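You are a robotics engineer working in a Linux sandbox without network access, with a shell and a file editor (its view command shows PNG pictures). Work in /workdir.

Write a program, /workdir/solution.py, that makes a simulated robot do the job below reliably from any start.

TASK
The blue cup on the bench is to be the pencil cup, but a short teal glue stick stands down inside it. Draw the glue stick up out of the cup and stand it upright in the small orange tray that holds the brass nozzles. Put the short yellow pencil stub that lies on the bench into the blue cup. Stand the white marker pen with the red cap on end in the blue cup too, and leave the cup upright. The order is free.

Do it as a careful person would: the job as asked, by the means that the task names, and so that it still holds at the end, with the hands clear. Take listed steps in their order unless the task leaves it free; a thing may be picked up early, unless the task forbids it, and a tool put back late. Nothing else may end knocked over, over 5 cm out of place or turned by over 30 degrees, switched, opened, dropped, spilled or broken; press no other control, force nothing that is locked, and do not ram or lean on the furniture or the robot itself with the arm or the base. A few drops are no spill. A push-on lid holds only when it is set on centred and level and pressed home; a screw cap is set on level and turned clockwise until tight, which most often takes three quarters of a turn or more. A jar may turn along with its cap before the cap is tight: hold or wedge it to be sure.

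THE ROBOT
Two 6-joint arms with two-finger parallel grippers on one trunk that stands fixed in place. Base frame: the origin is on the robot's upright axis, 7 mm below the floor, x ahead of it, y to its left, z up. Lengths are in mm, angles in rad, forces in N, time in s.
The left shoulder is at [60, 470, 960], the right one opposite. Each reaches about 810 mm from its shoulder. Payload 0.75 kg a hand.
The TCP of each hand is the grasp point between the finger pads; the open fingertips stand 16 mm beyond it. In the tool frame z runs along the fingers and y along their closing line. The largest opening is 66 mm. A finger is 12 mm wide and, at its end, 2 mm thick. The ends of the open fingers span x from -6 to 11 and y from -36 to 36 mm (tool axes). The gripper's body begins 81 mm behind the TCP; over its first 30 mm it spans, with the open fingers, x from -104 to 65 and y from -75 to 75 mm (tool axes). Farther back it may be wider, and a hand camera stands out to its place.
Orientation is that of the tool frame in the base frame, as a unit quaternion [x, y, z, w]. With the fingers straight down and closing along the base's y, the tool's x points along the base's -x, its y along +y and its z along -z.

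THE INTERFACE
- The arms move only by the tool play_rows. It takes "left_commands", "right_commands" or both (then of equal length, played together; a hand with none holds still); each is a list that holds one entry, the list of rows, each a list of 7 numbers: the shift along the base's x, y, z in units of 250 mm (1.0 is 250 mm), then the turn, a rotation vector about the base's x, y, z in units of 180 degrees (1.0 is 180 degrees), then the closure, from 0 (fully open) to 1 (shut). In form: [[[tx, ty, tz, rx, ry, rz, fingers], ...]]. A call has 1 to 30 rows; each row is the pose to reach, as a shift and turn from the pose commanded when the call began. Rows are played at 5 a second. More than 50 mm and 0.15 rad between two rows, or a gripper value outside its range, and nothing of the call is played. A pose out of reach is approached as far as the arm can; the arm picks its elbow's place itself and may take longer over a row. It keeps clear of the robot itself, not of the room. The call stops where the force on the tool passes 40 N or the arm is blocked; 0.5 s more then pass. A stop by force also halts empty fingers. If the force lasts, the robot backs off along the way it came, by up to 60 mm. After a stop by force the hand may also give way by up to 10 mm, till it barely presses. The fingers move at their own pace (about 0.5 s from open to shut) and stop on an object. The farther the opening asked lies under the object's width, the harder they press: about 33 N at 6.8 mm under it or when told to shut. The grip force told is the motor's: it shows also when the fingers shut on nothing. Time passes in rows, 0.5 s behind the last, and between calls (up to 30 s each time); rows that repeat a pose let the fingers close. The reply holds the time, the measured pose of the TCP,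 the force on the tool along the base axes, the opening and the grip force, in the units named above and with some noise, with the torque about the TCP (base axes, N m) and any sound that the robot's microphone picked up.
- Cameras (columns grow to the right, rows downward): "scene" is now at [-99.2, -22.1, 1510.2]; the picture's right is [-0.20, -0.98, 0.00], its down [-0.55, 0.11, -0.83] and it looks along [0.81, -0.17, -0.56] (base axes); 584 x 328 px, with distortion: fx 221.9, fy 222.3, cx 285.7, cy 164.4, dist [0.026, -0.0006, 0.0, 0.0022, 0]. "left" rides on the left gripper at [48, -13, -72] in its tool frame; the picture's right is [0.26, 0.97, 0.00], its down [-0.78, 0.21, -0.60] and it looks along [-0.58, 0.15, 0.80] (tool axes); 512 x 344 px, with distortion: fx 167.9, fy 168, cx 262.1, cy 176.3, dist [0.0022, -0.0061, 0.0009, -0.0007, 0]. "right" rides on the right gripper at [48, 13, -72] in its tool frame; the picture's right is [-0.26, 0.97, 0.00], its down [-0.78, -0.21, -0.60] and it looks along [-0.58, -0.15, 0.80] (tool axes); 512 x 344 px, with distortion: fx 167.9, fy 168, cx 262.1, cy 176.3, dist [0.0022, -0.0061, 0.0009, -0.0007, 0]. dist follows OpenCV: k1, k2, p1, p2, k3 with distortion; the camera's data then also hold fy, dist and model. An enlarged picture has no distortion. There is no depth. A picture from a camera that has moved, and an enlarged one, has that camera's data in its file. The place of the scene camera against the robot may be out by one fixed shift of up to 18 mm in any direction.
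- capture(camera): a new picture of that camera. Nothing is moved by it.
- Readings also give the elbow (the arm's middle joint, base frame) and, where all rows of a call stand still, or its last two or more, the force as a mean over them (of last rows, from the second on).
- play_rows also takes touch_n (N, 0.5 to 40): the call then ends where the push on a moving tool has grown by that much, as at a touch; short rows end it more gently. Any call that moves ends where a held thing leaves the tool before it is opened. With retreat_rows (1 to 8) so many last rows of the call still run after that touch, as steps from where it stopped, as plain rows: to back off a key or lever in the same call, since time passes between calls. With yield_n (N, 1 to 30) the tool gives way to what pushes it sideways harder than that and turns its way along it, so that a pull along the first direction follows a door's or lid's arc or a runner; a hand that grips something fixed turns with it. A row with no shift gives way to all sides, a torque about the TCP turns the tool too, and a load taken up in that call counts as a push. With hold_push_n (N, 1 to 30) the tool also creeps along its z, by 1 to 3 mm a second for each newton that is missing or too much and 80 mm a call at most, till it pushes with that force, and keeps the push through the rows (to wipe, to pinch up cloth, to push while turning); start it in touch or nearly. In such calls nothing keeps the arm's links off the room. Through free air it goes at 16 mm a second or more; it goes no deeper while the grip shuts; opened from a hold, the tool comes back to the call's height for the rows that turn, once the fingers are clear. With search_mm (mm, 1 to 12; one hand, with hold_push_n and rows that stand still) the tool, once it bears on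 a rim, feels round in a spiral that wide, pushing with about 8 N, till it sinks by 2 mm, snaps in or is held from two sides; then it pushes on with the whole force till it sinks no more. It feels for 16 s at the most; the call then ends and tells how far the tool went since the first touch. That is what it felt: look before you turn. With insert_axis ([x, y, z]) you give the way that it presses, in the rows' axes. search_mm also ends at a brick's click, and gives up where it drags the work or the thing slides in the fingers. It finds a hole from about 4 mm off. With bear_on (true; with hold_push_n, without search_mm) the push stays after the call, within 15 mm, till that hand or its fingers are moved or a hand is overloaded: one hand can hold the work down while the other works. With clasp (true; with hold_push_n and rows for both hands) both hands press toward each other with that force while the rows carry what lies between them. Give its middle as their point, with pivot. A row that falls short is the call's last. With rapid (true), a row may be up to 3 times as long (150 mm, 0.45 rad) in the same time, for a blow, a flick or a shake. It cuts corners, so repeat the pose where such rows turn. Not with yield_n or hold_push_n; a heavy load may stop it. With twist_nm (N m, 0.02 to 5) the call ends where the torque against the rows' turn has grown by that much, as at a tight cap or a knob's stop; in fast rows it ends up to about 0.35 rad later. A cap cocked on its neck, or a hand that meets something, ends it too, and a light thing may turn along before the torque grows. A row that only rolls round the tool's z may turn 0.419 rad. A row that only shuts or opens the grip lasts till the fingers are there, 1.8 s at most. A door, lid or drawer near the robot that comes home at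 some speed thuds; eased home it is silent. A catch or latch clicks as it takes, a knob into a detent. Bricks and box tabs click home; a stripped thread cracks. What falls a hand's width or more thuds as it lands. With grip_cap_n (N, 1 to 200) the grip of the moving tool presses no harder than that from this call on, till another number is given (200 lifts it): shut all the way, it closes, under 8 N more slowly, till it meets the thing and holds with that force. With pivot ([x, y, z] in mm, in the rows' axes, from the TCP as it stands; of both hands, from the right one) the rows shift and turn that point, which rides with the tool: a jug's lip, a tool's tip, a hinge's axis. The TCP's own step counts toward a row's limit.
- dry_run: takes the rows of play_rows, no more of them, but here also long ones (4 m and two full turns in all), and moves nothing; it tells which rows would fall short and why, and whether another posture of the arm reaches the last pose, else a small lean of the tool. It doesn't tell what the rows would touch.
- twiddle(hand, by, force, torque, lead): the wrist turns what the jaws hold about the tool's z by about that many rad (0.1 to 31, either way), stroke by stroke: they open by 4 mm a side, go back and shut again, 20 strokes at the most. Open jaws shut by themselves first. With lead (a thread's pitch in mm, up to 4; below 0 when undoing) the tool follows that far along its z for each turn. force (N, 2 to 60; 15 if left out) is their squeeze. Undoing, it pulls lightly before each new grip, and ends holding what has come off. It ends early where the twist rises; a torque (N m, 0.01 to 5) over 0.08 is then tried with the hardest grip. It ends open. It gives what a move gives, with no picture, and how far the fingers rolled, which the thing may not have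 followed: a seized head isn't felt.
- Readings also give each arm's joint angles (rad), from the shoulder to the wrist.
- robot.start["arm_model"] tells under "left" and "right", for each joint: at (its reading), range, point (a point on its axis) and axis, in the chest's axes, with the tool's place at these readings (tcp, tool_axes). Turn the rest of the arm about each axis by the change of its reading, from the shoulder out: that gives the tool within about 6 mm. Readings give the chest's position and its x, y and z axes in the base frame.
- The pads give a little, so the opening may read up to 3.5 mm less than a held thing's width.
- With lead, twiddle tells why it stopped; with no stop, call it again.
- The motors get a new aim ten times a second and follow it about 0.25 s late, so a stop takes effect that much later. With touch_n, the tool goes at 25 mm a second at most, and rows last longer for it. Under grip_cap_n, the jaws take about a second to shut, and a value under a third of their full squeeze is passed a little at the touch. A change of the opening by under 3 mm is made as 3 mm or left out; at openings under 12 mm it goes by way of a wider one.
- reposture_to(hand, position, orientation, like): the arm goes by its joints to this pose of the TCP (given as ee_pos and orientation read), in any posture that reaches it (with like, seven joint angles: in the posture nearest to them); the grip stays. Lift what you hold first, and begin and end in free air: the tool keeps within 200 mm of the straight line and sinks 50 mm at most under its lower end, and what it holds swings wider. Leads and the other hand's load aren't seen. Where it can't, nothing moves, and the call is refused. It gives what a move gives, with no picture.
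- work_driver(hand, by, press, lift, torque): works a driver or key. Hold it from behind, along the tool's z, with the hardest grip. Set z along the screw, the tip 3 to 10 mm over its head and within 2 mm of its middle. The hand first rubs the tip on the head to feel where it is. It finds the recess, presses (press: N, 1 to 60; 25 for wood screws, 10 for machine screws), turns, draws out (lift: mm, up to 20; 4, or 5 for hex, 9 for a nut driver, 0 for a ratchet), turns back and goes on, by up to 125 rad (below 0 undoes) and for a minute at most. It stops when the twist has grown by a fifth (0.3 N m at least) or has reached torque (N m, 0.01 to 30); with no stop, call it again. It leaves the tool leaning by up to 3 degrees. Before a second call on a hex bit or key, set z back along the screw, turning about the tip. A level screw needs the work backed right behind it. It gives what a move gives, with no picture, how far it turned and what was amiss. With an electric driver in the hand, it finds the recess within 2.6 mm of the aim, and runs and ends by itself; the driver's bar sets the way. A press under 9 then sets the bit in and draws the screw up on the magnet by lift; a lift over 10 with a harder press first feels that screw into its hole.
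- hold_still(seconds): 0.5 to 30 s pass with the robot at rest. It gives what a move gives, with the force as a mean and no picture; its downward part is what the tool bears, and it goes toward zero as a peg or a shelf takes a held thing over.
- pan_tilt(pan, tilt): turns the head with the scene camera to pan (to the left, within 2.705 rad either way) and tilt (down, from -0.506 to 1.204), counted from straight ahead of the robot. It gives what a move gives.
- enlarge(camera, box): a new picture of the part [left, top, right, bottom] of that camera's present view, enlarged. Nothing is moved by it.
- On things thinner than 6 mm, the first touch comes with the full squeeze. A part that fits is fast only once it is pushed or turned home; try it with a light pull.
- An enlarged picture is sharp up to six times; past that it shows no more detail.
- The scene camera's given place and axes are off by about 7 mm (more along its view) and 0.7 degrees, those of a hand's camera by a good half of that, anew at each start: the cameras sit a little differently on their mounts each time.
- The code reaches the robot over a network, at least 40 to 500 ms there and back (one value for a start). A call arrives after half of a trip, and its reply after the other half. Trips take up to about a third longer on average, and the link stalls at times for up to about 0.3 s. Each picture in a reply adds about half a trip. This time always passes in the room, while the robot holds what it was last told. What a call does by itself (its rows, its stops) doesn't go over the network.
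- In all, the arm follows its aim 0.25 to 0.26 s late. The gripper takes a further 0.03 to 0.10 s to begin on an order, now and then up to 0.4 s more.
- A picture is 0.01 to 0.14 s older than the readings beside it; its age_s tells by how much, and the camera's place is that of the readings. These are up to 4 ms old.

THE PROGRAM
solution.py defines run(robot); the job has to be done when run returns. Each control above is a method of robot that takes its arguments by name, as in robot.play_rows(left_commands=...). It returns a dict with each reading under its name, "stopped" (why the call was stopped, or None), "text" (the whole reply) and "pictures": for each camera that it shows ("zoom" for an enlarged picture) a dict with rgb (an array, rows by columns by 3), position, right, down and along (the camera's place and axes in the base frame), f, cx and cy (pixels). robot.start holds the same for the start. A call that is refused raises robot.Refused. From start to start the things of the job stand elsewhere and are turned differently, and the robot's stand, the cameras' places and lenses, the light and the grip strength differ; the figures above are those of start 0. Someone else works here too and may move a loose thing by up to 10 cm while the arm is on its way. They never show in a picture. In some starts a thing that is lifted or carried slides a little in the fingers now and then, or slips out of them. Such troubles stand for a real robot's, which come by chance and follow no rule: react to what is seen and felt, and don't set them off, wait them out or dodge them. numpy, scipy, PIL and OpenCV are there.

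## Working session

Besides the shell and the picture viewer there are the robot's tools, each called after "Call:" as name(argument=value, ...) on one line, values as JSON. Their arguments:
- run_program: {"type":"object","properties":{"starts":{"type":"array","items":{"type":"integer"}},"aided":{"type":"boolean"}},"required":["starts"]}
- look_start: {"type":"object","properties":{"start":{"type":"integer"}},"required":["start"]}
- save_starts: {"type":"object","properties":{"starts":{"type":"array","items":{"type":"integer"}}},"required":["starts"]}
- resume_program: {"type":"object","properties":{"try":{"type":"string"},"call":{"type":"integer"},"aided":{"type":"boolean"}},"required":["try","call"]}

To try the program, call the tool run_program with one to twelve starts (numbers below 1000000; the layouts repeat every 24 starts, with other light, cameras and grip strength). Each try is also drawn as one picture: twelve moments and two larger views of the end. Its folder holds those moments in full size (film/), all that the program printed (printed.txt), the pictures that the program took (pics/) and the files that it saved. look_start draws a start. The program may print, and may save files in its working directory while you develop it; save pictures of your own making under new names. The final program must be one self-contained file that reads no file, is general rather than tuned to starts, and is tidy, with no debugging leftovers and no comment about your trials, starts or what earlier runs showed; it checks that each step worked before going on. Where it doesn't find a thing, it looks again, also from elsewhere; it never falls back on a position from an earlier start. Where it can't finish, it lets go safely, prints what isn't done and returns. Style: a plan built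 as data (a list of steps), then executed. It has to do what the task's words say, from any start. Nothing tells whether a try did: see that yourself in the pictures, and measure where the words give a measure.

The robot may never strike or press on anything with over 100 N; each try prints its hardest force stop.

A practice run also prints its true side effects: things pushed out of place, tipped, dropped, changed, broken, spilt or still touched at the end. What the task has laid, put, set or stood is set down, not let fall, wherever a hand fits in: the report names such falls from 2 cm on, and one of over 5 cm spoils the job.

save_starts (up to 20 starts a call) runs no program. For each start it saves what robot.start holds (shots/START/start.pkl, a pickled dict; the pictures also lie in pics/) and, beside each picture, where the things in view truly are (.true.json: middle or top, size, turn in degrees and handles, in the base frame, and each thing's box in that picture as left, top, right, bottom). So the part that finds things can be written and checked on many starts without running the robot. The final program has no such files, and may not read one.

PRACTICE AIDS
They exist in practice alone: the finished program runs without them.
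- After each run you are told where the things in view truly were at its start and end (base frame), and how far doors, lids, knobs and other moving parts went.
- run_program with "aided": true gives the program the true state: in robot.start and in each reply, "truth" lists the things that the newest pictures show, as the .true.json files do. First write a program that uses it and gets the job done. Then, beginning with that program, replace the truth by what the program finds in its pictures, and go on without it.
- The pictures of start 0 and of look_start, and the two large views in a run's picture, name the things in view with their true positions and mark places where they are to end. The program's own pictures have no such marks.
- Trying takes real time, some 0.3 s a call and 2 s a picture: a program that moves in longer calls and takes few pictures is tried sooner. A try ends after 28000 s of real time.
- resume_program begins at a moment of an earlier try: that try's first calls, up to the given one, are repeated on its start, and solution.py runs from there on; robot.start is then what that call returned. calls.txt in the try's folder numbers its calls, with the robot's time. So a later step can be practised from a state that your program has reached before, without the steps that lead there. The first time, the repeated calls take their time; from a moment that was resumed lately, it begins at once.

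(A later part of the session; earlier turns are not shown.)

```bash
cd /workdir && cat parts/h_job.py
```

```text
# --------------------------------------------------------------------------------------------------------- job

@dataclass(frozen=True)
class Step:
    """Bring a rod into a vessel."""
    aim: str
    rod: Rod
    vessel: Thing
    spots: Callable    # where it may be let go
    lean: float        # how far it may lean in the end

    @property
    def sticks_out(self):
        return self.rod.length > self.vessel.length


PLAN = [
    Step("stand the glue stick in the tray", GLUE, TRAY, standing, lean=0.1),
    Step("put the pencil stub into the cup", PENCIL, CUP, leaning, lean=np.pi / 2),
    Step("stand the marker pen in the cup", MARKER, CUP, nearly_standing, lean=0.7),
]


class Job:
    ATTEMPTS = 8

    def __init__(self, robot):
        self.robot, self.world = robot, World(robot.start)
        self.eyes = Eyes(robot, self.world)
        self.arms = [Arm(robot, self.world, side) for side in SIDES]
        self.taken_from = None    # the pose of the rod that was grasped last
        self.done = set()
        self.setbacks = (Trouble, robot.Refused)

    def holder(self, rod):
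        return next((arm for arm in self.arms if arm.load is rod), None)

    def park(self, bearing=0.1, but=None):
        for arm in self.arms:
            if arm is not but:
                arm.park(bearing)

    def turn_head(self, pan, tilt):
        self.robot.pan_tilt(pan=float(pan), tilt=float(tilt))
        self.world.belief.loosen("scene", 0.5 * np.array(SCENE_ERROR))
        self.eyes.wide("scene")

    def peer_into(self, vessel):
        """Bring a free hand's camera over a vessel. Returns its arm."""
        world = self.world
        leans = spins(24)[:, None] @ frame(turn_y(np.pi - np.array([0.3, 0.55, 0.8])))
        tools = (shift(world.pose(vessel)[:3, 3] + 175 * UP) @ leans[:, :, None] @ spins(18)).reshape(-1, 4, 4)
        choices = []
        for arm in self.arms:
            aside = norm((tools @ world.mounts[arm.side] - tools)[:, :2, 3])
            costs = awkwardness(arm, tools) + (aside / 25) ** 2 + 1e3 * (arm.load is not None)
            choices.append((costs.min(), arm, tools[costs.argmin()]))
        _, arm, tool = min(choices, key=lambda choice: choice[0])
        self.park(but=arm)
        arm.grip(FULL_OPENING)
        arm.travel_to(tool)
        return arm

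    def vantages(self):
        """Set up one way of looking after another, and yield the camera for it."""
        self.park()
        yield "scene"
        for vessel in VESSELS:
            if vessel in self.world.berths:
                arm = self.peer_into(vessel)
                self.world.observe(self.eyes.wide(arm.side))
                yield arm.side
        self.park(bearing=0.8)
        yield "scene"
        self.park()
        for pan in (0.7, -0.7, 0.0):
            self.turn_head(pan, 0.8)
            yield "scene"

    def find(self, thing):
        if not any(self.eyes.seek(camera, thing) for camera in self.vantages()):
            raise Missing(f"the {thing.name} is nowhere to be seen")

    def survey(self, rods):
        """Learn how the hands' cameras sit, and find the press and the things."""
        start = self.robot.start
        self.park()
        for arm in self.arms:
            shots = [(start["pictures"][arm.side], start[arm.side + "_grip_width"])]
            for opening in (FULL_OPENING, 48, 30):
                arm.grip(opening)
                shots.append((self.robot.capture(camera=arm.side)["pictures"][arm.side], arm.opening))
            self.eyes.gauge_mount(arm.side, shots)
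        self.find(CUP)
        self.eyes.spot_press()
        for thing in (TRAY, *rods):
            with suppress(Missing):
                self.find(thing)

    @staticmethod
    def straddle(arm, rod, tool):
        """Bring the fingertips down to the bench on both sides of a lying rod.

        The lower finger of a rolled hand meets the bench early and slides toward the rod, so it is given more room,
        and the hand sinks in stages as the fingers narrow.
        """
        roll = tool[2, 1]
        aim = tool @ shift([0, -7 * roll, 0])
        arm.grip(2 * rod.half_y + 12)
        arm.settle(backed(tool, 5 + 12 * abs(roll)))
        arm.touch_down(aim)
        for play in (6, 2)[:int(abs(roll) / 0.25)]:
            arm.grip(2 * rod.half_y + play)
            arm.touch_down(aim)

    def pick(self, rod, grasp):
        """Take a rod up, and look again and again on the way to it."""
        world, arm = self.world, grasp.arm
        source, berth = world.vessel_of(rod), world.berths[rod]

        def goal(back=0):
            tool = backed(world.pose(rod) @ grasp.hold, back)
            return eased(arm, tool, tool[:3, 3], max(back - 5, 0) / 150)

        def check(arrived=False):
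            self.eyes.watch(arm.side, rod, arrived=arrived)
            if world.berths[rod] is not berth or grasp.crowding(rod) + awkwardness(arm, goal()[None]) > grasp.cost + 15:
                raise Trouble(f"the {rod.name} needs another grasp")

        self.park(but=arm)
        arm.grip(grasp.opening)
        far = goal(70)
        arm.travel_to(lookout(arm, raised(far, max(world.bench() + 120 - far[2, 3], 0)), rod))
        check(arrived=True)
        arm.travel_to(goal(60))
        check()
        arm.line(goal(25))
        check()
        arm.settle(goal(15), within=2)
        if lies(world.pose(rod)):
            self.straddle(arm, rod, goal())
        else:
            arm.settle(goal())
        arm.grip(0)
        if not 2 * rod.half_y - 4 < arm.opening < 2 * rod.half_y + 5:
            raise Trouble(f"the fingers didn't close on the {rod.name}")
        world.grasped(rod, arm.side)
        self.taken_from = world.pose(rod)
        height = 25 + (source.length if source else 0)
        arm.line(eased(arm, raised(arm.tool, height), world.pose(rod)[:3, 3] + height * UP, height / 500), pace=8)

    def place(self, step, arm):
        """Set the held rod down in the step's vessel, let go and draw back."""
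        world, rod, vessel = self.world, step.rod, step.vessel
        end = max(rod.ends(), key=lambda end: norm((inv(arm.tool) @ world.pose(rod) @ end)[:3, 3]))

        def hold():
            return inv(world.pose(rod) @ end) @ arm.tool

        def goal(height):
            foot = raised(world.pose(vessel) @ spot, height)
            return eased(arm, foot @ hold(), foot[:3, 3], max(height - 15, 0) / 350)

        def choose_spot():
            cost, best = best_release(arm, rod, hold(), vessel, step.spots(world, rod, vessel))
            if cost > WORST_COST + 20:
                self.put_back()
                raise Trouble(f"the hand can't bring the {rod.name} into the {vessel.name}")
            return best

        spot, rim = choose_spot(), vessel.length - vessel.floor
        self.park(but=arm)
        arm.travel_to(lookout(arm, goal(95), vessel))
        views = self.eyes.watch(arm.side, vessel, rod, arrived=True)
        for earlier in self.done:
            if earlier.vessel is vessel and earlier.rod not in world.berths:
                self.eyes.seek_in(views, earlier.rod, vessel)
        spot = choose_spot()
        arm.travel_to(goal(rim + 15))
        self.eyes.watch(arm.side, vessel, rod)
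        arm.settle(goal(rim + 8), within=2.5)
        arm.line(goal(12), pace=7)
        self.eyes.watch(arm.side, *((vessel, rod) if step.sticks_out else (vessel,)))
        if norm((goal(12) - arm.tool)[:2, 3]) > 8:
            raise Trouble(f"the {rod.name} is off its spot")
        arm.settle(goal(6))
        arm.touch_down(goal(0))
        if arm.tool[2, 3] > goal(7)[2, 3]:
            world.berths[vessel].add_clutter(spot[None, :3, 3])
            raise Trouble(f"the {rod.name} doesn't reach the floor of the {vessel.name}")
        self.let_go(arm, pivot=end[2, 3], roomy=step.sticks_out)

    def let_go(self, arm, pivot=0.0, roomy=False):
        """Ease the fingers off the held rod, wider where there is room, and take the hand away."""
        world, rod = self.world, arm.load
        world.put(rod, world.pose(rod), LEANING, partial(world.tool, arm.side), pivot=pivot)
        for play in (RELEASE_PLAY, 3 * RELEASE_PLAY)[:1 + roomy]:
            arm.grip(2 * rod.half_y + play)
        arm.line(backed(arm.tool, 25), pace=5)
        arm.park()

    def set_down(self, arm, pose):
        rod = arm.load
        tool = pose @ inv(self.world.pose(rod)) @ arm.tool
        arm.travel_to(eased(arm, raised(tool, 85), pose[:3, 3] + 85 * UP, 0.2))
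        arm.line(raised(tool, 5), pace=7)
        arm.touch_down(tool)
        self.let_go(arm)
        self.world.forget(rod)

    def put_back(self):
        """Set a rod that is still in a hand down where it was taken."""
        for arm in self.arms:
            if arm.load is not None:
                self.set_down(arm, self.taken_from)

    def lay_in_the_open(self, rod, vessel):
        """Move a rod that can't go straight from where it is into its vessel to an open patch of the bench."""
        world = self.world
        self.park()
        rings = lying(world, rod, vessel, *self.eyes.clearings(world.pose(vessel)[:3, 3]))
        grasp = best_grasp(self.arms, rod, ways_to_shift(rod), vessel, rings)
        if grasp is None:
            raise Trouble(f"no hand gets at the {rod.name}")
        self.pick(rod, grasp)
        _, spot = best_release(grasp.arm, rod, inv(world.pose(rod)) @ grasp.arm.tool, vessel, rings)
        self.set_down(grasp.arm, world.pose(vessel) @ spot)

    def recover(self):
        self.world.doubt()
        for arm in self.arms:
            if arm.load is None and arm.closure > 0.9:
                arm.grip(arm.opening + RELEASE_PLAY)
            arm.withdraw()

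    def verify(self, step):
        """Find a step's vessel and rod, and tell whether the step holds."""
        self.find(step.vessel)
        if self.holder(step.rod):
            return False
        self.find(step.rod)
        lean = min(tilt_of(self.world.pose(step.rod) @ end) for end in step.rod.ends())
        return self.world.vessel_of(step.rod) is step.vessel and lean <= step.lean

    def attempt(self, step):
        rod, vessel = step.rod, step.vessel
        if not self.holder(rod):
            self.put_back()
            grasp = best_grasp(self.arms, rod, ways_to_upend(rod), vessel, step.spots(self.world, rod, vessel))
            if grasp is None:
                self.lay_in_the_open(rod, vessel)
                return
            self.pick(rod, grasp)
        self.place(step, self.holder(rod))

    def carry_out(self, step):
        """Work at a step until it is seen to hold. Returns what is amiss, or None."""
        amiss = Trouble("it wasn't seen to hold")
        for attempts_left in range(self.ATTEMPTS, -1, -1):
            try:
                if self.verify(step):
                    self.done.add(step)
                    return None
                if attempts_left:
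                    self.attempt(step)
            except self.setbacks as setback:
                amiss = setback
                print(f"{step.aim}: {setback}")
                with suppress(*self.setbacks):
                    self.recover()
                if isinstance(setback, Missing):
                    break
        with suppress(*self.setbacks):
            self.put_back()
        return amiss

    def execute(self, plan):
        """Do the steps, then see again to those whose rod stands out of its vessel and so may have been upset."""
        with suppress(*self.setbacks):
            self.survey([step.rod for step in plan])
        amiss = {step: self.carry_out(step) for step in plan}
        for step in plan:
            if amiss[step] is None and step.sticks_out:
                amiss[step] = self.carry_out(step)
        with suppress(*self.setbacks):
            self.park()
        for step in plan:
            print(f"{step.aim}: " + ("done" if amiss[step] is None else f"NOT done, {amiss[step]}"))


def run(robot):
    Job(robot).execute(PLAN)
```

```bash
cd /workdir && cat parts/e_arm.py parts/b_things.py
```

```text
# -------------------------------------------------------------------------------------------------------- arms

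class Dropped(Trouble):
    """The held thing has left the fingers."""


class Arm:
    """Drives one arm. The commands lead the soft joints by their sag and their friction."""
    FRICTION = np.array([2.6, 10.5, 5.3, 2.2, 2.8, 4.0]) / 1000
    SOFTNESS = np.array([1, 1, 0.52, 0.55, 0.55, 1.75]) / 1000
    MOST_TRIM = np.array([15, 18, 18, 20, 20, 25]) / 1000
    CLOSE_ENOUGH = np.array([1.0, 1.2, 2.0, 4.0, 4.0, 8.0]) / 1000
    LEAST_BEND = np.array([-np.pi, -np.pi, 0.42, -np.pi, 0.2, -np.pi])    # so that elbow and wrist can't flip over

    def __init__(self, robot, world, side):
        self.robot, self.world, self.side, self.chain = robot, world, side, world.chains[side]
        self.command = self.chain.forward(self.joints - self.sag(self.joints))
        self.closure = 1 - min(self.opening / FULL_OPENING, 1)
        self.limits = np.maximum(self.chain.range[:, 0] + 0.06, self.LEAST_BEND), self.chain.range[:, 1] - 0.06
        self.heading = np.zeros(6)    # the way each joint last went
        self.trim = np.zeros(6)       # what the model of sag and friction has lately missed

    @property
    def joints(self):
        return self.world.joints[self.side]

    @property
    def opening(self):
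        return self.world.openings[self.side]

    @property
    def tool(self):
        return self.world.tool(self.side)

    @property
    def load(self):
        return self.world.held_by(self.side)

    def sag(self, joints):
        q = joints + 1e-4 * np.eye(7, 6)
        tool = self.chain.forward(q)
        energy = (15.5 * np.cos(q[:, 1] + self.chain.crook) + 8.4 * np.cos(q[:, 1] + q[:, 2])
                  + 13.0 * tool[:, 2, 2] - 2.1 * tool[:, 2, 0])
        return (energy[6] - energy[:6]) * 1e4 * self.SOFTNESS

    def lead(self, joints):
        sag = self.sag(joints)
        return self.trim - sag + 0.92 * self.heading * (self.FRICTION + 0.36 * np.abs(sag))

    def play(self, poses):
        """Send commanded poses as rows. False if the robot stopped on the way."""
        queue = []
        for start, end in zip([self.command, *poses], poses):
            step = max(norm(end[:3, 3] - start[:3, 3]) / 48, norm(rotvec_of(end[:3, :3] @ start[:3, :3].T)) / 0.145)
            queue += list(between(start, end, np.linspace(0, 1, int(step) + 2)[1:]))
        while queue:
            batch, queue = queue[:20], queue[20:]
            rows = [np.r_[(pose[:3, 3] - self.command[:3, 3]) / 250,
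                          rotvec_of(pose[:3, :3] @ self.command[:3, :3].T) / np.pi, self.closure].tolist()
                    for pose in batch]
            reply = self.robot.play_rows(**{self.side + "_commands": [rows]})
            self.world.read(reply)
            self.command = batch[-1]
            if reply["stopped"]:
                self.resume()
                return False
        return True

    def resume(self):
        """A stop leaves the commanded pose where the arm was; the arm has sagged from there since."""
        self.command = self.chain.forward(self.joints - 0.72 * self.sag(self.joints))

    def check_load(self):
        thing = self.load
        if thing is not None and self.opening < thing.half_x:
            self.world.forget(thing)
            raise Dropped(f"the {thing.name} slipped out of the fingers")

    def allows(self, joints):
        return ((joints > self.limits[0]) & (joints < self.limits[1])).all(axis=-1)

    def reach(self, poses):
        """Joint readings for true poses. Where the joints' limits are in the way, the tool tilts about its place."""
        path = np.unwrap(self.world.joints_for(self.side, poses), axis=0)
        for index in np.flatnonzero(~self.allows(path)):
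            tilts, pose = disc(0.7, 0.015), poses[index]
            options = self.world.joints_for(self.side, frame(turn(tilts) @ pose[:3, :3], pose[:3, 3]))
            usable = self.allows(options) & (norm(options - path[index]) < 2)
            if not usable.any():
                raise Trouble(f"the way is out of the {self.side} arm's reach")
            path[index] = options[usable][np.argmin(norm(tilts[usable]))]
        return path

    def follow(self, path, learn=True):
        """Take the joints along a path of readings. The friction alone can stop a call, so it is taken up again."""
        path = np.clip(path, *self.limits)
        for _ in range(4):
            commands, last = [], self.joints
            for joints in path:
                moving = np.abs(joints - last) > self.CLOSE_ENOUGH
                self.heading = np.where(moving, np.sign(joints - last), self.heading)
                if not commands:
                    commands.append(last + self.lead(last))
                last = np.where(moving, joints, last)
                commands.append(last + self.lead(last))
            arrived = self.play(self.chain.forward(np.array(commands + commands[-1:])))
            self.check_load()
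            if arrived:
                if learn:
                    self.trim = np.clip(self.trim + 0.7 * (last - self.joints), -self.MOST_TRIM, self.MOST_TRIM)
                return
            path = path[min(np.argmin(norm(path - self.joints)) + 1, len(path) - 1):]
        raise Trouble(f"the {self.side} arm is held up")

    def line(self, *poses, pace=12.0, learn=True):
        """Move the tool straight through true poses, by about pace a row."""
        way = [self.tool]
        for start, end in zip([self.tool, *poses], poses):
            length = norm(end[:3, 3] - start[:3, 3]) + 150 * norm(rotvec_of(end[:3, :3] @ start[:3, :3].T))
            way += list(between(start, end, np.linspace(0, 1, int(length / pace) + 2)[1:]))
        self.follow(self.reach(np.array(way))[1:], learn)

    def settle(self, pose, within=1.3):
        """Go to a true pose and correct until the tool is there. Its height may be three times as far out."""
        for _ in range(5):
            self.line(pose)
            miss = norm((self.tool - pose)[:3, 3] / [1, 1, 3])
            if miss < within:
                break
        if miss > 4 or norm(rotvec_of((inv(pose) @ self.tool)[:3, :3])) > 0.08:
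            raise Trouble(f"the {self.side} hand doesn't get to its place")

    def touch_down(self, pose):
        """Lower the tool through a pose until something bears it, then take the push off."""
        for depth in (3, 6, 9, 12):
            self.line(raised(pose, -depth), pace=3, learn=False)
            if self.tool[2, 3] > pose[2, 3] - depth + 3.5:
                break
        self.line(raised(self.tool, -1), learn=False)

    def grip(self, opening):
        self.closure = float(np.clip(1 - opening / FULL_OPENING, 0, 1))
        if not self.play([self.command] * 3):
            self.play([self.command] * 3)

    def body(self, opening=None):
        """Points on the hand, in the tool frame."""
        return np.concatenate(hand_parts(self.side, self.opening if opening is None else opening))

    def gap_to_press(self, joints):
        """How far the forearm and the hand are from the press, for many joint readings."""
        if self.world.press is None:
            return np.full(len(joints), 1e3)
        hand = apply(self.chain.forward(joints), np.outer([0, -100, -self.chain.hand], UP))
        fore = hand[:, 2:] + np.array([[0.25], [0.5]]) * (self.chain.elbow(joints)[:, None] - hand[:, 2:])
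        spans = norm((np.concatenate([hand, fore], axis=1) - self.world.press)[..., :2])
        return (spans - [30, 80, 45, 30, 30]).min(axis=1) - PRESS_RADIUS

    def swing(self, goal):
        """A path of the joints to a goal. The waist turns early or late where that gives the press more room."""
        shares = np.linspace(0, 1, 25)[:, None]
        paths = [self.joints + (goal - self.joints) * np.c_[waist, np.tile(shares, 5)]
                 for waist in (shares, shares ** 3, 1 - (1 - shares) ** 3)]
        return min(paths, key=lambda path: shortfall(self.gap_to_press(path), 50, 1).sum())

    def travel(self, goal):
        """Go to joint readings on an arc that keeps the hand and its load clear of the things and the bench."""
        world, load, points = self.world, self.load, self.body()
        if load is not None:
            points = np.concatenate([points, apply(inv(self.tool) @ world.pose(load), load.hull[::3])])
        lifts = np.arange(0, 0.62, 0.03)
        path = self.swing(goal)
        tools = world.tool(self.side, (path[:, None] - np.outer(lifts, np.eye(6)[1])).reshape(-1, 6))
        swept = apply(tools, points).reshape(len(path), len(lifts), -1, 3)
        room = np.minimum(world.distance(swept, [load]), swept[..., 2] - world.bench() - 20).min(axis=-1)
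        gone = np.r_[0, np.cumsum(norm(np.diff(swept[:, 0], axis=0)).max(axis=-1))]
        wanted = np.minimum(30, np.minimum(room[0, 0] + 0.3 * gone, room[-1, 0] + 0.3 * (gone[-1] - gone)) - 0.1)
        lift = lifts[np.argmax(room >= np.minimum(wanted, room.max(axis=1))[:, None], axis=1)]
        path[:, 1] -= np.minimum(np.maximum.accumulate(lift), np.maximum.accumulate(lift[::-1])[::-1])
        poses = self.chain.forward(path)
        turns = norm(rotvec_of(poses[1:, :3, :3] @ np.swapaxes(poses[:-1, :3, :3], 1, 2)))
        rows = np.r_[0, np.cumsum(np.maximum(norm(np.diff(poses[:, :3, 3], axis=0)) / 22, turns / 0.11) + 1e-6)]
        speed = np.minimum(1, 0.35 * (1 + np.arange(int(rows[-1]) + 3)))
        marks = np.cumsum(np.minimum(speed, speed[::-1]))
        self.follow(np.array([np.interp(marks * rows[-1] / marks[-1], rows, joint) for joint in path.T]).T)

    def travel_to(self, pose):
        self.travel(self.reach(pose[None])[0])

    def withdraw(self):
        """Get the hand out from among the things."""
        if self.tool[2, 3] < self.world.bench() + 170:
            back = backed(self.tool, 30 if self.load is None else 0)
            self.line(back, raised(back, 60 if self.load is None else 85))

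    def park(self, bearing=0.1):
        """Fold the arm in front of its shoulder, out of the head's view of the work."""
        goal = np.array([bearing, -0.49, 1.8, 0.0, 1.75, 0.0])
        if np.abs(goal - self.joints).max() > 0.08:
            self.withdraw()
            self.travel(goal)


# ------------------------------------------------------------------------------------------------------ shapes

def lathe(profile, sides=36):
    """Corners of a round body from its (radius, height) pairs."""
    angles = np.arange(sides) * 2 * np.pi / sides
    return np.array([[r * np.cos(a), r * np.sin(a), z] for r, z in profile for a in angles])


def slab(half_x, half_y, corner, levels, steps=5):
    """Corners of a box with rounded upright edges from its (inset, height) pairs."""
    return np.array([[sx * (half_x - corner + (corner - inset) * np.cos(a)),
                      sy * (half_y - corner + (corner - inset) * np.sin(a)), z]
                     for (inset, z), sx, sy, a in product(levels, (-1, 1), (-1, 1), np.linspace(0, np.pi / 2, steps))])


def block(*spans):
    """Points along the edges of a box."""
    points = np.array(list(product(*(np.linspace(*span, int(np.ptp(span) / 13) + 2) for span in spans))))
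    return points[(points[..., None] == spans).sum(axis=(1, 2)) >= 2]


def outside(*gaps):
    """Signed distance to a box, from the signed gaps along its axes."""
    gaps = np.stack(gaps, axis=-1)
    return norm(np.maximum(gaps, 0)) + np.minimum(gaps.max(axis=-1), 0)


def spins(count, whole=2 * np.pi):
    return frame(turn_z(np.arange(count) * whole / count))


def disc(radius, spacing):
    """Level grid points round the origin."""
    marks = np.arange(-int(radius / spacing), int(radius / spacing) + 1) * spacing
    points = np.array(list(product(marks, marks, [0.0])))
    return points[norm(points) <= radius]


@dataclass(eq=False, repr=False)
class Thing:
    """A thing in its own frame: the origin is in the middle of its foot and z runs along its length."""
    name: str
    hull: np.ndarray
    bands: tuple    # (height up to which it holds, colour), from the foot on

    def __post_init__(self):
        self.half_x, self.half_y, self.length = self.hull.max(axis=0)

    def colours(self, heights):
        tops, names = zip(*self.bands)
        return np.array(names)[np.searchsorted(tops[:-1], heights)]

    def spine(self, pose, count=2):
        """Points along its axis, from foot to head."""
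        return apply(pose, np.outer(np.linspace(0, self.length, count), UP))


@dataclass(eq=False, repr=False)
class Rod(Thing):
    grips: tuple        # how far below its upper end the fingertips may take it, best first
    end_costs: tuple    # for standing it on its foot and, if that is allowed, on its head

    @property
    def round(self):
        return self.half_x > 0.9 * self.half_y

    def ends(self):
        """Its frames with the origin in an end that it may stand on."""
        return np.array([frame(), frame(np.diag([1, -1, -1]), self.length * UP)])[:len(self.end_costs)]

    def postures(self):
        lying = spins(32) @ frame(turn_y(np.pi / 2), self.half_x * UP)
        return np.concatenate([lying, [frame()]]) if self.length < 5 * 2 * self.half_x else lying

    def distance(self, p):
        return outside(norm(p[..., :2]) - self.half_y, np.abs(p[..., 2] - self.length / 2) - self.length / 2)


class Cup(Thing):
    floor = 9.0

    def postures(self):
        return spins(1)

    def room(self, p):
        """How far points lie inside the wall, seen from above."""
        return 30.5 + 5.0 * np.clip(p[..., 2] / self.length, 0, 1) - norm(p[..., :2])

    def distance(self, p):
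        return outside(np.abs(self.room(p) + 1.4) - 1.4, p[..., 2] - self.length)


class Tray(Thing):
    floor = 3.0

    def postures(self):
        return spins(16, np.pi)

    def room(self, p):
        """How far points lie inside the wall, seen from above."""
        return -outside(np.abs(p[..., 0]) - 45.5, np.abs(p[..., 1]) - 35.5)

    def distance(self, p):
        return outside(np.abs(self.room(p) + 2.2) - 2.2, p[..., 2] - self.length)


CUP = Cup("cup", lathe([(33.2, 0), (38.2, 74.2), (37.6, 75)], 48), ((75, "blue"),))
TRAY = Tray("tray", slab(50, 39.8, 6, [(3, 0), (2, 1), (0, 24.5), (0.5, 25)]), ((25, "orange"),))
GLUE = Rod("glue stick", lathe([(11.5, 0), (12.3, 1), (12.3, 93), (11.6, 95.5), (9.5, 97), (5, 97.5)]),
           ((59, "white"), (97, "teal")), grips=(27, 22), end_costs=(0,))
PENCIL = Rod("pencil stub", slab(3.3, 6.5, 1.5, [(0, 0), (0, 62)], 2), ((62, "yellow"),),
             grips=(10,), end_costs=(0, 0))
MARKER = Rod("marker pen", lathe([(7.4, 0), (8.3, 1), (9, 130.5), (6.5, 135)], 24),
             ((8, "red"), (86, "white"), (135, "red")), grips=(42, 28, 14), end_costs=(0, 3))
VESSELS = (CUP, TRAY)
PRESS_RADIUS = 55.0

FULL_OPENING = 66.0
TIP = np.array([3.9, 0.0, 16.0])    # the middle between the fingertips, in the tool frame


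def finger_wedge(sign, opening):
    """Corners of the last 41 mm of a finger, in the tool frame."""
    sections = [(5.05, -0.2, 16), (5.05, 0.6, 16), (19.0, 3.6, -25), (13.75, 17.6, -25)]
    return np.array([[TIP[0] + way * half, sign * (opening / 2 + y), z] for half, y, z in sections for way in (-1, 1)])


def hand_parts(side, opening):
    """Points on the convex parts of a hand, in the tool frame."""
    camera_side = -1 if side == "left" else 1
    parts = [block((-27, 33), (-75, 75), (-81, -108)), block((-32, 32), (-32, 32), (-108, -225)),
             block((-110, -30), (-24, 24), (-98, -160)),
             block((40, 65), (camera_side, 27 * camera_side), (-68, -95))]
    for sign in (-1, 1):
        wedge = finger_wedge(sign, opening)
        parts.append(np.concatenate([wedge[:4] + share * (wedge[4:] - wedge[:4]) for share in np.linspace(0, 1.4, 10)]))
        parts.append(block((-23, 31), (sign * (opening / 2 + 4), sign * (opening / 2 + 26)), (-38, -81)))
    return parts
```

```bash
cd /workdir && cat parts/d_world.py
```

```text
# --------------------------------------------------------------------------------------------- what is believed

SCENE_ERROR = (12, 12, 14, 0.01, 0.01, 0.008)
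MOUNT_ERROR = (0.7, 0.7, 1.2, 0.004, 0.004, 0.004)    # what is left once the fingers have been seen
JOINT_ERROR = (0.02, 0.01, 0.012, 0.05, 0.04, 0.045)
ROOT_ERROR = (5, 4, 4)
FLEX_ERROR = np.array([1.8, 1.8, 1.8, 0.006, 0.006, 0.006])    # the part that changes with the posture
RESTING = np.array([15, 15, 0.2, 0.003, 0.003, 0.2])
STANDING = np.array([3, 3, 0.5, 0.015, 0.015, 0.01])
LEANING = np.array([3, 3, 1.5, 0.08, 0.08, 0.3])
CREEP = np.array([0.5, 0.5, 0, 0, 0, 0.006])
GRIPPED = np.array([3, 0.8, 3, 0.025, 0.08, 0.025])
SLIDING = np.array([3, 0.3, 3, 0.012, 0.06, 0.012])


class Belief:
    """A Gaussian over named blocks of small corrections."""

    def __init__(self):
        self.slots, self.mean, self.cov = {}, np.zeros(0), np.zeros((0, 0))

    def reset(self, name, spread):
        if name not in self.slots:
            self.slots[name] = len(self.mean) + np.arange(len(spread))
            self.mean, self.cov = np.pad(self.mean, (0, len(spread))), np.pad(self.cov, (0, len(spread)))
        self.loosen(name, spread, keep=0.0)

    def loosen(self, name, spread, keep=1.0):
        slot = self.slots[name]
        self.mean[slot] *= keep
        self.cov[slot] *= keep
        self.cov[:, slot] *= keep
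        self.cov[slot, slot] += np.square(spread)

    def tie(self, name, function):
        """Let the first entries of a block err along with a function of the whole state."""
        mixing = np.eye(len(self.mean))
        slopes = (np.array([function(self.mean + nudge) for nudge in 1e-5 * mixing]) - function(self.mean)).T * 1e5
        mixing[self.slots[name][:len(slopes)]] += slopes
        self.cov = mixing @ self.cov @ mixing.T

    def of(self, name, mean=None):
        return (self.mean if mean is None else mean)[self.slots[name]]


@dataclass
class Berth:
    """Where a thing is: pose = parent @ shift(anchor) @ correction @ rest."""
    parent: object    # "bench", a vessel, or the side of the hand that holds it
    anchor: np.ndarray
    rest: np.ndarray
    clutter: np.ndarray    # points, in its own frame, where small parts were seen or felt in it

    def add_clutter(self, points):
        self.clutter = np.concatenate([self.clutter, points])


@dataclass
class Fit:
    mean: np.ndarray
    cov: np.ndarray
    strain: float    # how unlikely the change is, as a squared Mahalanobis distance
    shown: dict      # for each thing, the share of its outline that should show
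    matched: dict    # ... and the share of that which was found

    def shows(self, thing):
        return self.shown.get(thing, 0) > 0.15

    def confirms(self, thing):
        return self.shows(thing) and self.matched[thing] > 0.55

    def refutes(self, thing):
        return self.shown.get(thing, 0) > 0.25 and self.matched[thing] < 0.4

    def merit(self):
        return sum(self.shown[thing] * (self.matched[thing] - 0.5) for thing in self.shown) - self.strain / 200


class World:
    """The believed places of the bench, the things, the hands and the cameras."""

    def __init__(self, start):
        self.chains = {side: Chain(start, side) for side in SIDES}
        self.joints, self.openings, self.berths = {}, {}, {}
        self.read(start)
        self.joints_at_look = dict(self.joints)
        self.mounts = {side: inv(self.chains[side].forward(self.joints[side])) @ Lens(start["pictures"][side]).told_pose
                       for side in SIDES}
        self.level = None    # the bench's height, once it is known
        self.press = None    # the middle of the tall green press, once it is known
        self.belief = Belief()
        self.belief.reset("scene", SCENE_ERROR)
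        self.belief.reset("bench", [30])
        for side in SIDES:
            for name, spread in dict(mount=MOUNT_ERROR, joints=JOINT_ERROR, root=ROOT_ERROR, flex=FLEX_ERROR).items():
                self.belief.reset((side, name), spread)

    def read(self, reply):
        for side in SIDES:
            pose = frame(Rotation.from_quat(reply[side + "_orientation"]).as_matrix(), reply[side + "_ee_pos"])
            self.joints[side] = self.chains[side].inverse(pose)
            self.openings[side] = reply[side + "_grip_width"]

    def bench(self, mean=None):
        return (self.level or 0.0) + self.belief.of("bench", mean)[0]

    def snapshot(self):
        return dict(self.berths), deepcopy(self.belief)

    def restore(self, snapshot):
        self.berths, self.belief = snapshot

    def tool(self, side, joints=None, mean=None):
        """Where the tool truly is when the joints read so."""
        root, offsets, flex = (self.belief.of((side, name), mean) for name in ("root", "joints", "flex"))
        joints = self.joints[side] if joints is None else joints
        return shift(root) @ self.chains[side].forward(joints + offsets) @ twist(flex)

    def joints_for(self, side, pose):
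        """What the joints have to read for the tool to be truly there."""
        root, offsets, flex = (self.belief.of((side, name)) for name in ("root", "joints", "flex"))
        return self.chains[side].inverse(shift(-root) @ pose @ inv(twist(flex))) - offsets

    def eye(self, camera, lens, mean=None):
        if camera == "scene":
            return lens.told_pose @ twist(self.belief.of("scene", mean))
        return self.tool(camera, mean=mean) @ self.mounts[camera] @ twist(self.belief.of((camera, "mount"), mean))

    def parent_pose(self, parent, mean=None):
        if parent in VESSELS:
            return self.pose(parent, mean)
        return self.tool(parent, mean=mean) if parent in SIDES else shift(self.bench(mean) * UP)

    def put(self, thing, pose, spread, source, side=None, pivot=0.0):
        """Believe a thing to be at a pose, and its turn to be unsure about the point at the height pivot.

        source gives, for a state, the frame against which the pose is known; the thing shares that frame's error.
        """
        parent = side or self.ground_under(thing, pose)
        local = inv(self.parent_pose(parent)) @ pose
        anchor = local[:3, 3] + pivot * local[:3, 2]
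        self.berths[thing] = Berth(parent, anchor, shift(-anchor) @ local, np.zeros((0, 3)))
        self.belief.reset(thing.name, spread)
        known = inv(source(mean=None)) @ pose
        self.belief.tie(thing.name,
                        lambda mean: (inv(self.parent_pose(parent, mean)) @ source(mean=mean) @ known)[:2, 3])

    def grasped(self, rod, side):
        """The closing fingers have centred a rod between them and turned it square to their closing line."""
        tool = self.tool(side)
        local = inv(tool) @ self.pose(rod)
        pivot = (TIP - local[:3, 3]) @ local[:3, 2]
        middle = (local[:3, 3] + pivot * local[:3, 2]) * [1, 0, 1]
        along, across = unit(local[:3, 2] * [1, 0, 1]), np.array([0, np.copysign(1, local[1, 1]), 0])
        axes = np.stack([np.cross(across, along), across, along], axis=1)
        self.put(rod, tool @ frame(axes, middle - pivot * along), GRIPPED, partial(self.tool, side), side, pivot)

    def contents(self, vessel):
        return [thing for thing, berth in self.berths.items() if berth.parent is vessel]

    def forget(self, thing):
        """Drop a thing, and what is in it, from the belief."""
        for other in (*self.contents(thing), thing):
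            self.berths.pop(other, None)

    def doubt(self):
        """Give up some certainty about the arms and the head, so that a wrong belief can mend."""
        self.belief.loosen("scene", 0.15 * np.array(SCENE_ERROR))
        self.belief.loosen("bench", [2])
        for side in SIDES:
            self.belief.loosen((side, "joints"), 0.5 * np.array(JOINT_ERROR), keep=0.87)

    def pose(self, thing, mean=None):
        berth = self.berths[thing]
        correction = twist(self.belief.of(thing.name, mean))
        return self.parent_pose(berth.parent, mean) @ shift(berth.anchor) @ correction @ berth.rest

    def held_by(self, side):
        return next((thing for thing, berth in self.berths.items() if berth.parent == side), None)

    def vessel_of(self, thing):
        parent = self.berths[thing].parent
        return parent if parent in VESSELS else None

    def ground_under(self, thing, pose):
        """The vessel in which a thing's lower end is at a pose, or else the bench."""
        for vessel in VESSELS:
            if vessel in self.berths and thing not in VESSELS:
                low = min(thing.spine(inv(self.pose(vessel)) @ pose), key=lambda end: end[2])
                if vessel.room(low) > 0 and low[2] < vessel.length - 5:
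                    return vessel
        return "bench"

    def within_reach(self, point):
        return any(150 < norm(point - chain.shoulder) < 850 for chain in self.chains.values())

    def distance(self, points, but=(), mean=None):
        """How far points are from the nearest known thing."""
        flat = points.reshape(-1, 3)
        gaps = [thing.distance(apply(inv(self.pose(thing, mean)), flat)) for thing in self.berths if thing not in but]
        return np.min(gaps + [np.full(len(flat), 1e3)], axis=0).reshape(points.shape[:-1])

    def robot_parts(self, side):
        """The convex parts of a hand and its forearm, in the base frame."""
        tool, chain = self.tool(side), self.chains[side]
        cube = block(*[(-24, 24)] * 3)
        forearm = np.concatenate([cube + chain.elbow(self.joints[side]), cube + tool[:3, 3] - chain.hand * tool[:3, 2]])
        return [forearm] + [apply(tool, part) for part in hand_parts(side, self.openings[side])]

    def view(self, camera, picture):
        """Make a picture ready for use, and allow for what may have changed since the last one."""
        view = View(camera, picture)
        if camera in SIDES:
            self.joints[camera] = self.chains[camera].inverse(view.told_pose @ inv(self.mounts[camera]))
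        for side in SIDES:
            moved = norm(self.joints[side] - self.joints_at_look[side])
            if moved > 0.008:
                keep = 0.96 * np.exp(-moved)
                self.belief.loosen((side, "flex"), FLEX_ERROR * np.sqrt(1 - keep ** 2), keep)
                self.joints_at_look[side] = self.joints[side]
                for thing, berth in self.berths.items():
                    self.belief.loosen(thing.name, SLIDING if berth.parent == side else CREEP)
        to_camera = inv(self.eye(camera, view))
        parts = [part for side in SIDES for part in self.robot_parts(side)[-4 * (side == camera):]]
        margin = view.focal[0] * (0.007 if camera == "scene" else 0.025)
        bodies = {thing: apply(to_camera @ self.pose(thing), thing.hull) for thing in self.berths}
        grounds = [apply(to_camera, np.append(self.pose(thing)[:2, 3], self.bench()) + disc(150, 15))
                   for thing in bodies]
        view.develop(view.cover([apply(to_camera, part) for part in parts], margin),
                     view.cover(bodies.values(), margin), view.cover(grounds, 0))
        vessels = view.cover([bodies[vessel] for vessel in VESSELS if vessel in bodies], 0)
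        view.vessel_edges = cv2.morphologyEx(vessels, cv2.MORPH_GRADIENT, np.ones((11, 11), np.uint8))
        return view

    def in_sight(self, view, points, but=(), mean=None):
        """Which points (base frame) the picture shows, past the robot and the things."""
        eye = self.eye(view.camera, view, mean)
        local = apply(inv(eye), points)
        shares = np.minimum(np.arange(1.5, 170, 3.0) / norm(local)[:, None], 1)
        if self.held_by(view.camera) not in (None, *but):
            shares = np.c_[shares, np.maximum(1 - shares[:, 20::2], shares[:, :1])]
        rays = points[:, None] + shares[..., None] * (eye[:3, 3] - points)[:, None]
        blocked = (self.distance(rays, but, mean) < 0.5).any(axis=1)
        return view.open_at(view.project(local)) & (local[:, 2] > 25) & ~blocked

    def outline(self, view, thing, pose, count, mean=None):
        """The part of a thing's outline that should show at a pose.

        Deep in the cup, white is lost in the dark. From afar, the glue stick's stripe would pass for its foot.
        """
        line = view.outline(inv(self.eye(view.camera, view, mean)) @ pose, thing, count)
        if thing is GLUE and view.camera == "scene":
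            line = line.only(line.points[:, 2] > 3)
        if CUP in self.berths:
            inside = apply(inv(self.pose(CUP, mean)) @ pose, line.points)
            line = line.only((line.colours != "white") | (CUP.room(inside) < 0) | (inside[:, 2] > 44))
        return line.only(self.in_sight(view, apply(pose, line.points), [thing], mean)) if len(line) else line

    def fit(self, view, things):
        """The belief that best explains the outlines of these things in a picture. Nothing is changed by it."""
        queue = [Track(self, view, thing) for thing in sorted(things, key=lambda thing: -thing.half_y)]
        prior, mean, cov, tracks = inv(self.belief.cov), self.belief.mean, self.belief.cov, []

        def improve(looseness):
            information, pull = prior.copy(), prior @ (self.belief.mean - mean)
            for track in tracks:
                slopes, misses, weights = track.measure(mean, looseness)
                information[np.ix_(track.slot, track.slot)] += slopes.T @ (slopes * weights[:, None])
                pull[track.slot] += slopes.T @ (misses * weights)
            return mean + np.linalg.solve(information, pull), inv(information)

        for newcomer in queue:
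            if newcomer.begin(mean, cov):
                tracks.append(newcomer)
                for looseness in (5.0, 3.5):
                    mean, cov = improve(looseness)
        for looseness in (2.2, 1.5, 1.0, 1.0):
            mean, cov = improve(looseness)
        change = mean - self.belief.mean
        return Fit(mean, (cov + cov.T) / 2, change @ prior @ change,
                   {track.thing: track.shown for track in tracks}, {track.thing: track.matched for track in tracks})

    def accept(self, fit):
        self.belief.mean, self.belief.cov = fit.mean, fit.cov

    def observe(self, view):
        """Learn from a picture. Things that aren't where they should be are left out of it."""
        things = list(self.berths)
        first = fit = self.fit(view, things)
        things = [thing for thing in things if thing in fit.shown]
        while things and (fit.strain > 45 or any(fit.matched[thing] < 0.5 for thing in things)):
            trials = [(self.fit(view, [other for other in things if other is not thing]), thing) for thing in things]
            fit, odd = max(trials, key=lambda trial: trial[0].merit())
            things.remove(odd)
        self.accept(fit)
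        for thing in first.shown:
            if thing not in fit.shown:
                fit.shown[thing], fit.matched[thing] = first.shown[thing], 0.0
        return fit


class Track:
    """One outline that is being fitted in one picture."""
    COUNT = 60

    def __init__(self, world, view, thing):
        self.world, self.view, self.thing = world, view, thing
        blocks = [thing.name, (world.vessel_of(thing) or thing).name, "bench", "scene"]
        blocks += [(side, name) for side in SIDES if side in (view.camera, world.berths[thing].parent)
                   for name in ("mount", "joints", "root", "flex")]
        self.slot = np.unique(np.concatenate([world.belief.slots[name] for name in blocks]))
        self.rates, self.slide = None, np.zeros(2)
        self.shown = self.matched = 0.0

    def pose(self, mean):
        """The thing's pose in the camera's frame."""
        return inv(self.world.eye(self.view.camera, self.view, mean)) @ self.world.pose(self.thing, mean)

    def outline(self, mean):
        return self.world.outline(self.view, self.thing, self.world.pose(self.thing, mean), self.COUNT, mean)

    def slopes(self, line, mean):
        """How the outline's points move along their normals with each unknown."""
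        points = apply(self.pose(mean), line.points)
        moves = (self.view.project(points + 1e-4 * apply(self.rates, line.points)) - self.view.project(points)) * 1e4
        return (moves * line.normals).sum(axis=-1).T

    def begin(self, mean, cov):
        """Find roughly where the outline lies; False if too little of it is in view."""
        line = self.outline(mean)
        if len(line) < 6 or np.median(line.scales) * self.thing.half_y < 2.5:
            return False
        self.rates = (np.array([self.pose(mean + nudge) for nudge in 1e-5 * np.eye(len(mean))[self.slot]])
                      - self.pose(mean)) * 1e5
        slopes = self.slopes(line, mean)
        spread = np.sqrt(np.einsum("ij,jk,ik->i", slopes, cov[np.ix_(self.slot, self.slot)], slopes).max())
        self.slide = self.view.best_slide(self.thing, line, 3 * spread)[0]
        return True

    def measure(self, mean, looseness):
        """Slopes, misses and weights of the edges that are found near the outline."""
        line = self.outline(mean)
        self.shown, self.matched = len(line) / self.COUNT, 0.0
        if not len(line):
            return np.zeros((0, len(self.slot))), np.zeros(0), np.zeros(0)
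        noise = 0.45 + 0.35 * line.scales
        expected, line.pixels = line.pixels, line.pixels + self.slide
        leniency = 0.15 if self.world.berths[self.thing].parent == "bench" else 0.0
        hits, found = self.view.edges(line, 1 + 2.2 * looseness * np.median(noise), leniency)
        found &= self.view.open_at(hits)
        oddness = ((hits - line.pixels) * line.normals).sum(axis=1) / (noise * looseness)
        self.slide = np.zeros(2)
        self.matched = np.mean(found & (np.abs(oddness) < 2))
        weights = 0.2 * found / noise ** 2 / (1 + oddness ** 2)
        return self.slopes(line, mean), ((hits - expected) * line.normals).sum(axis=1), weights
```

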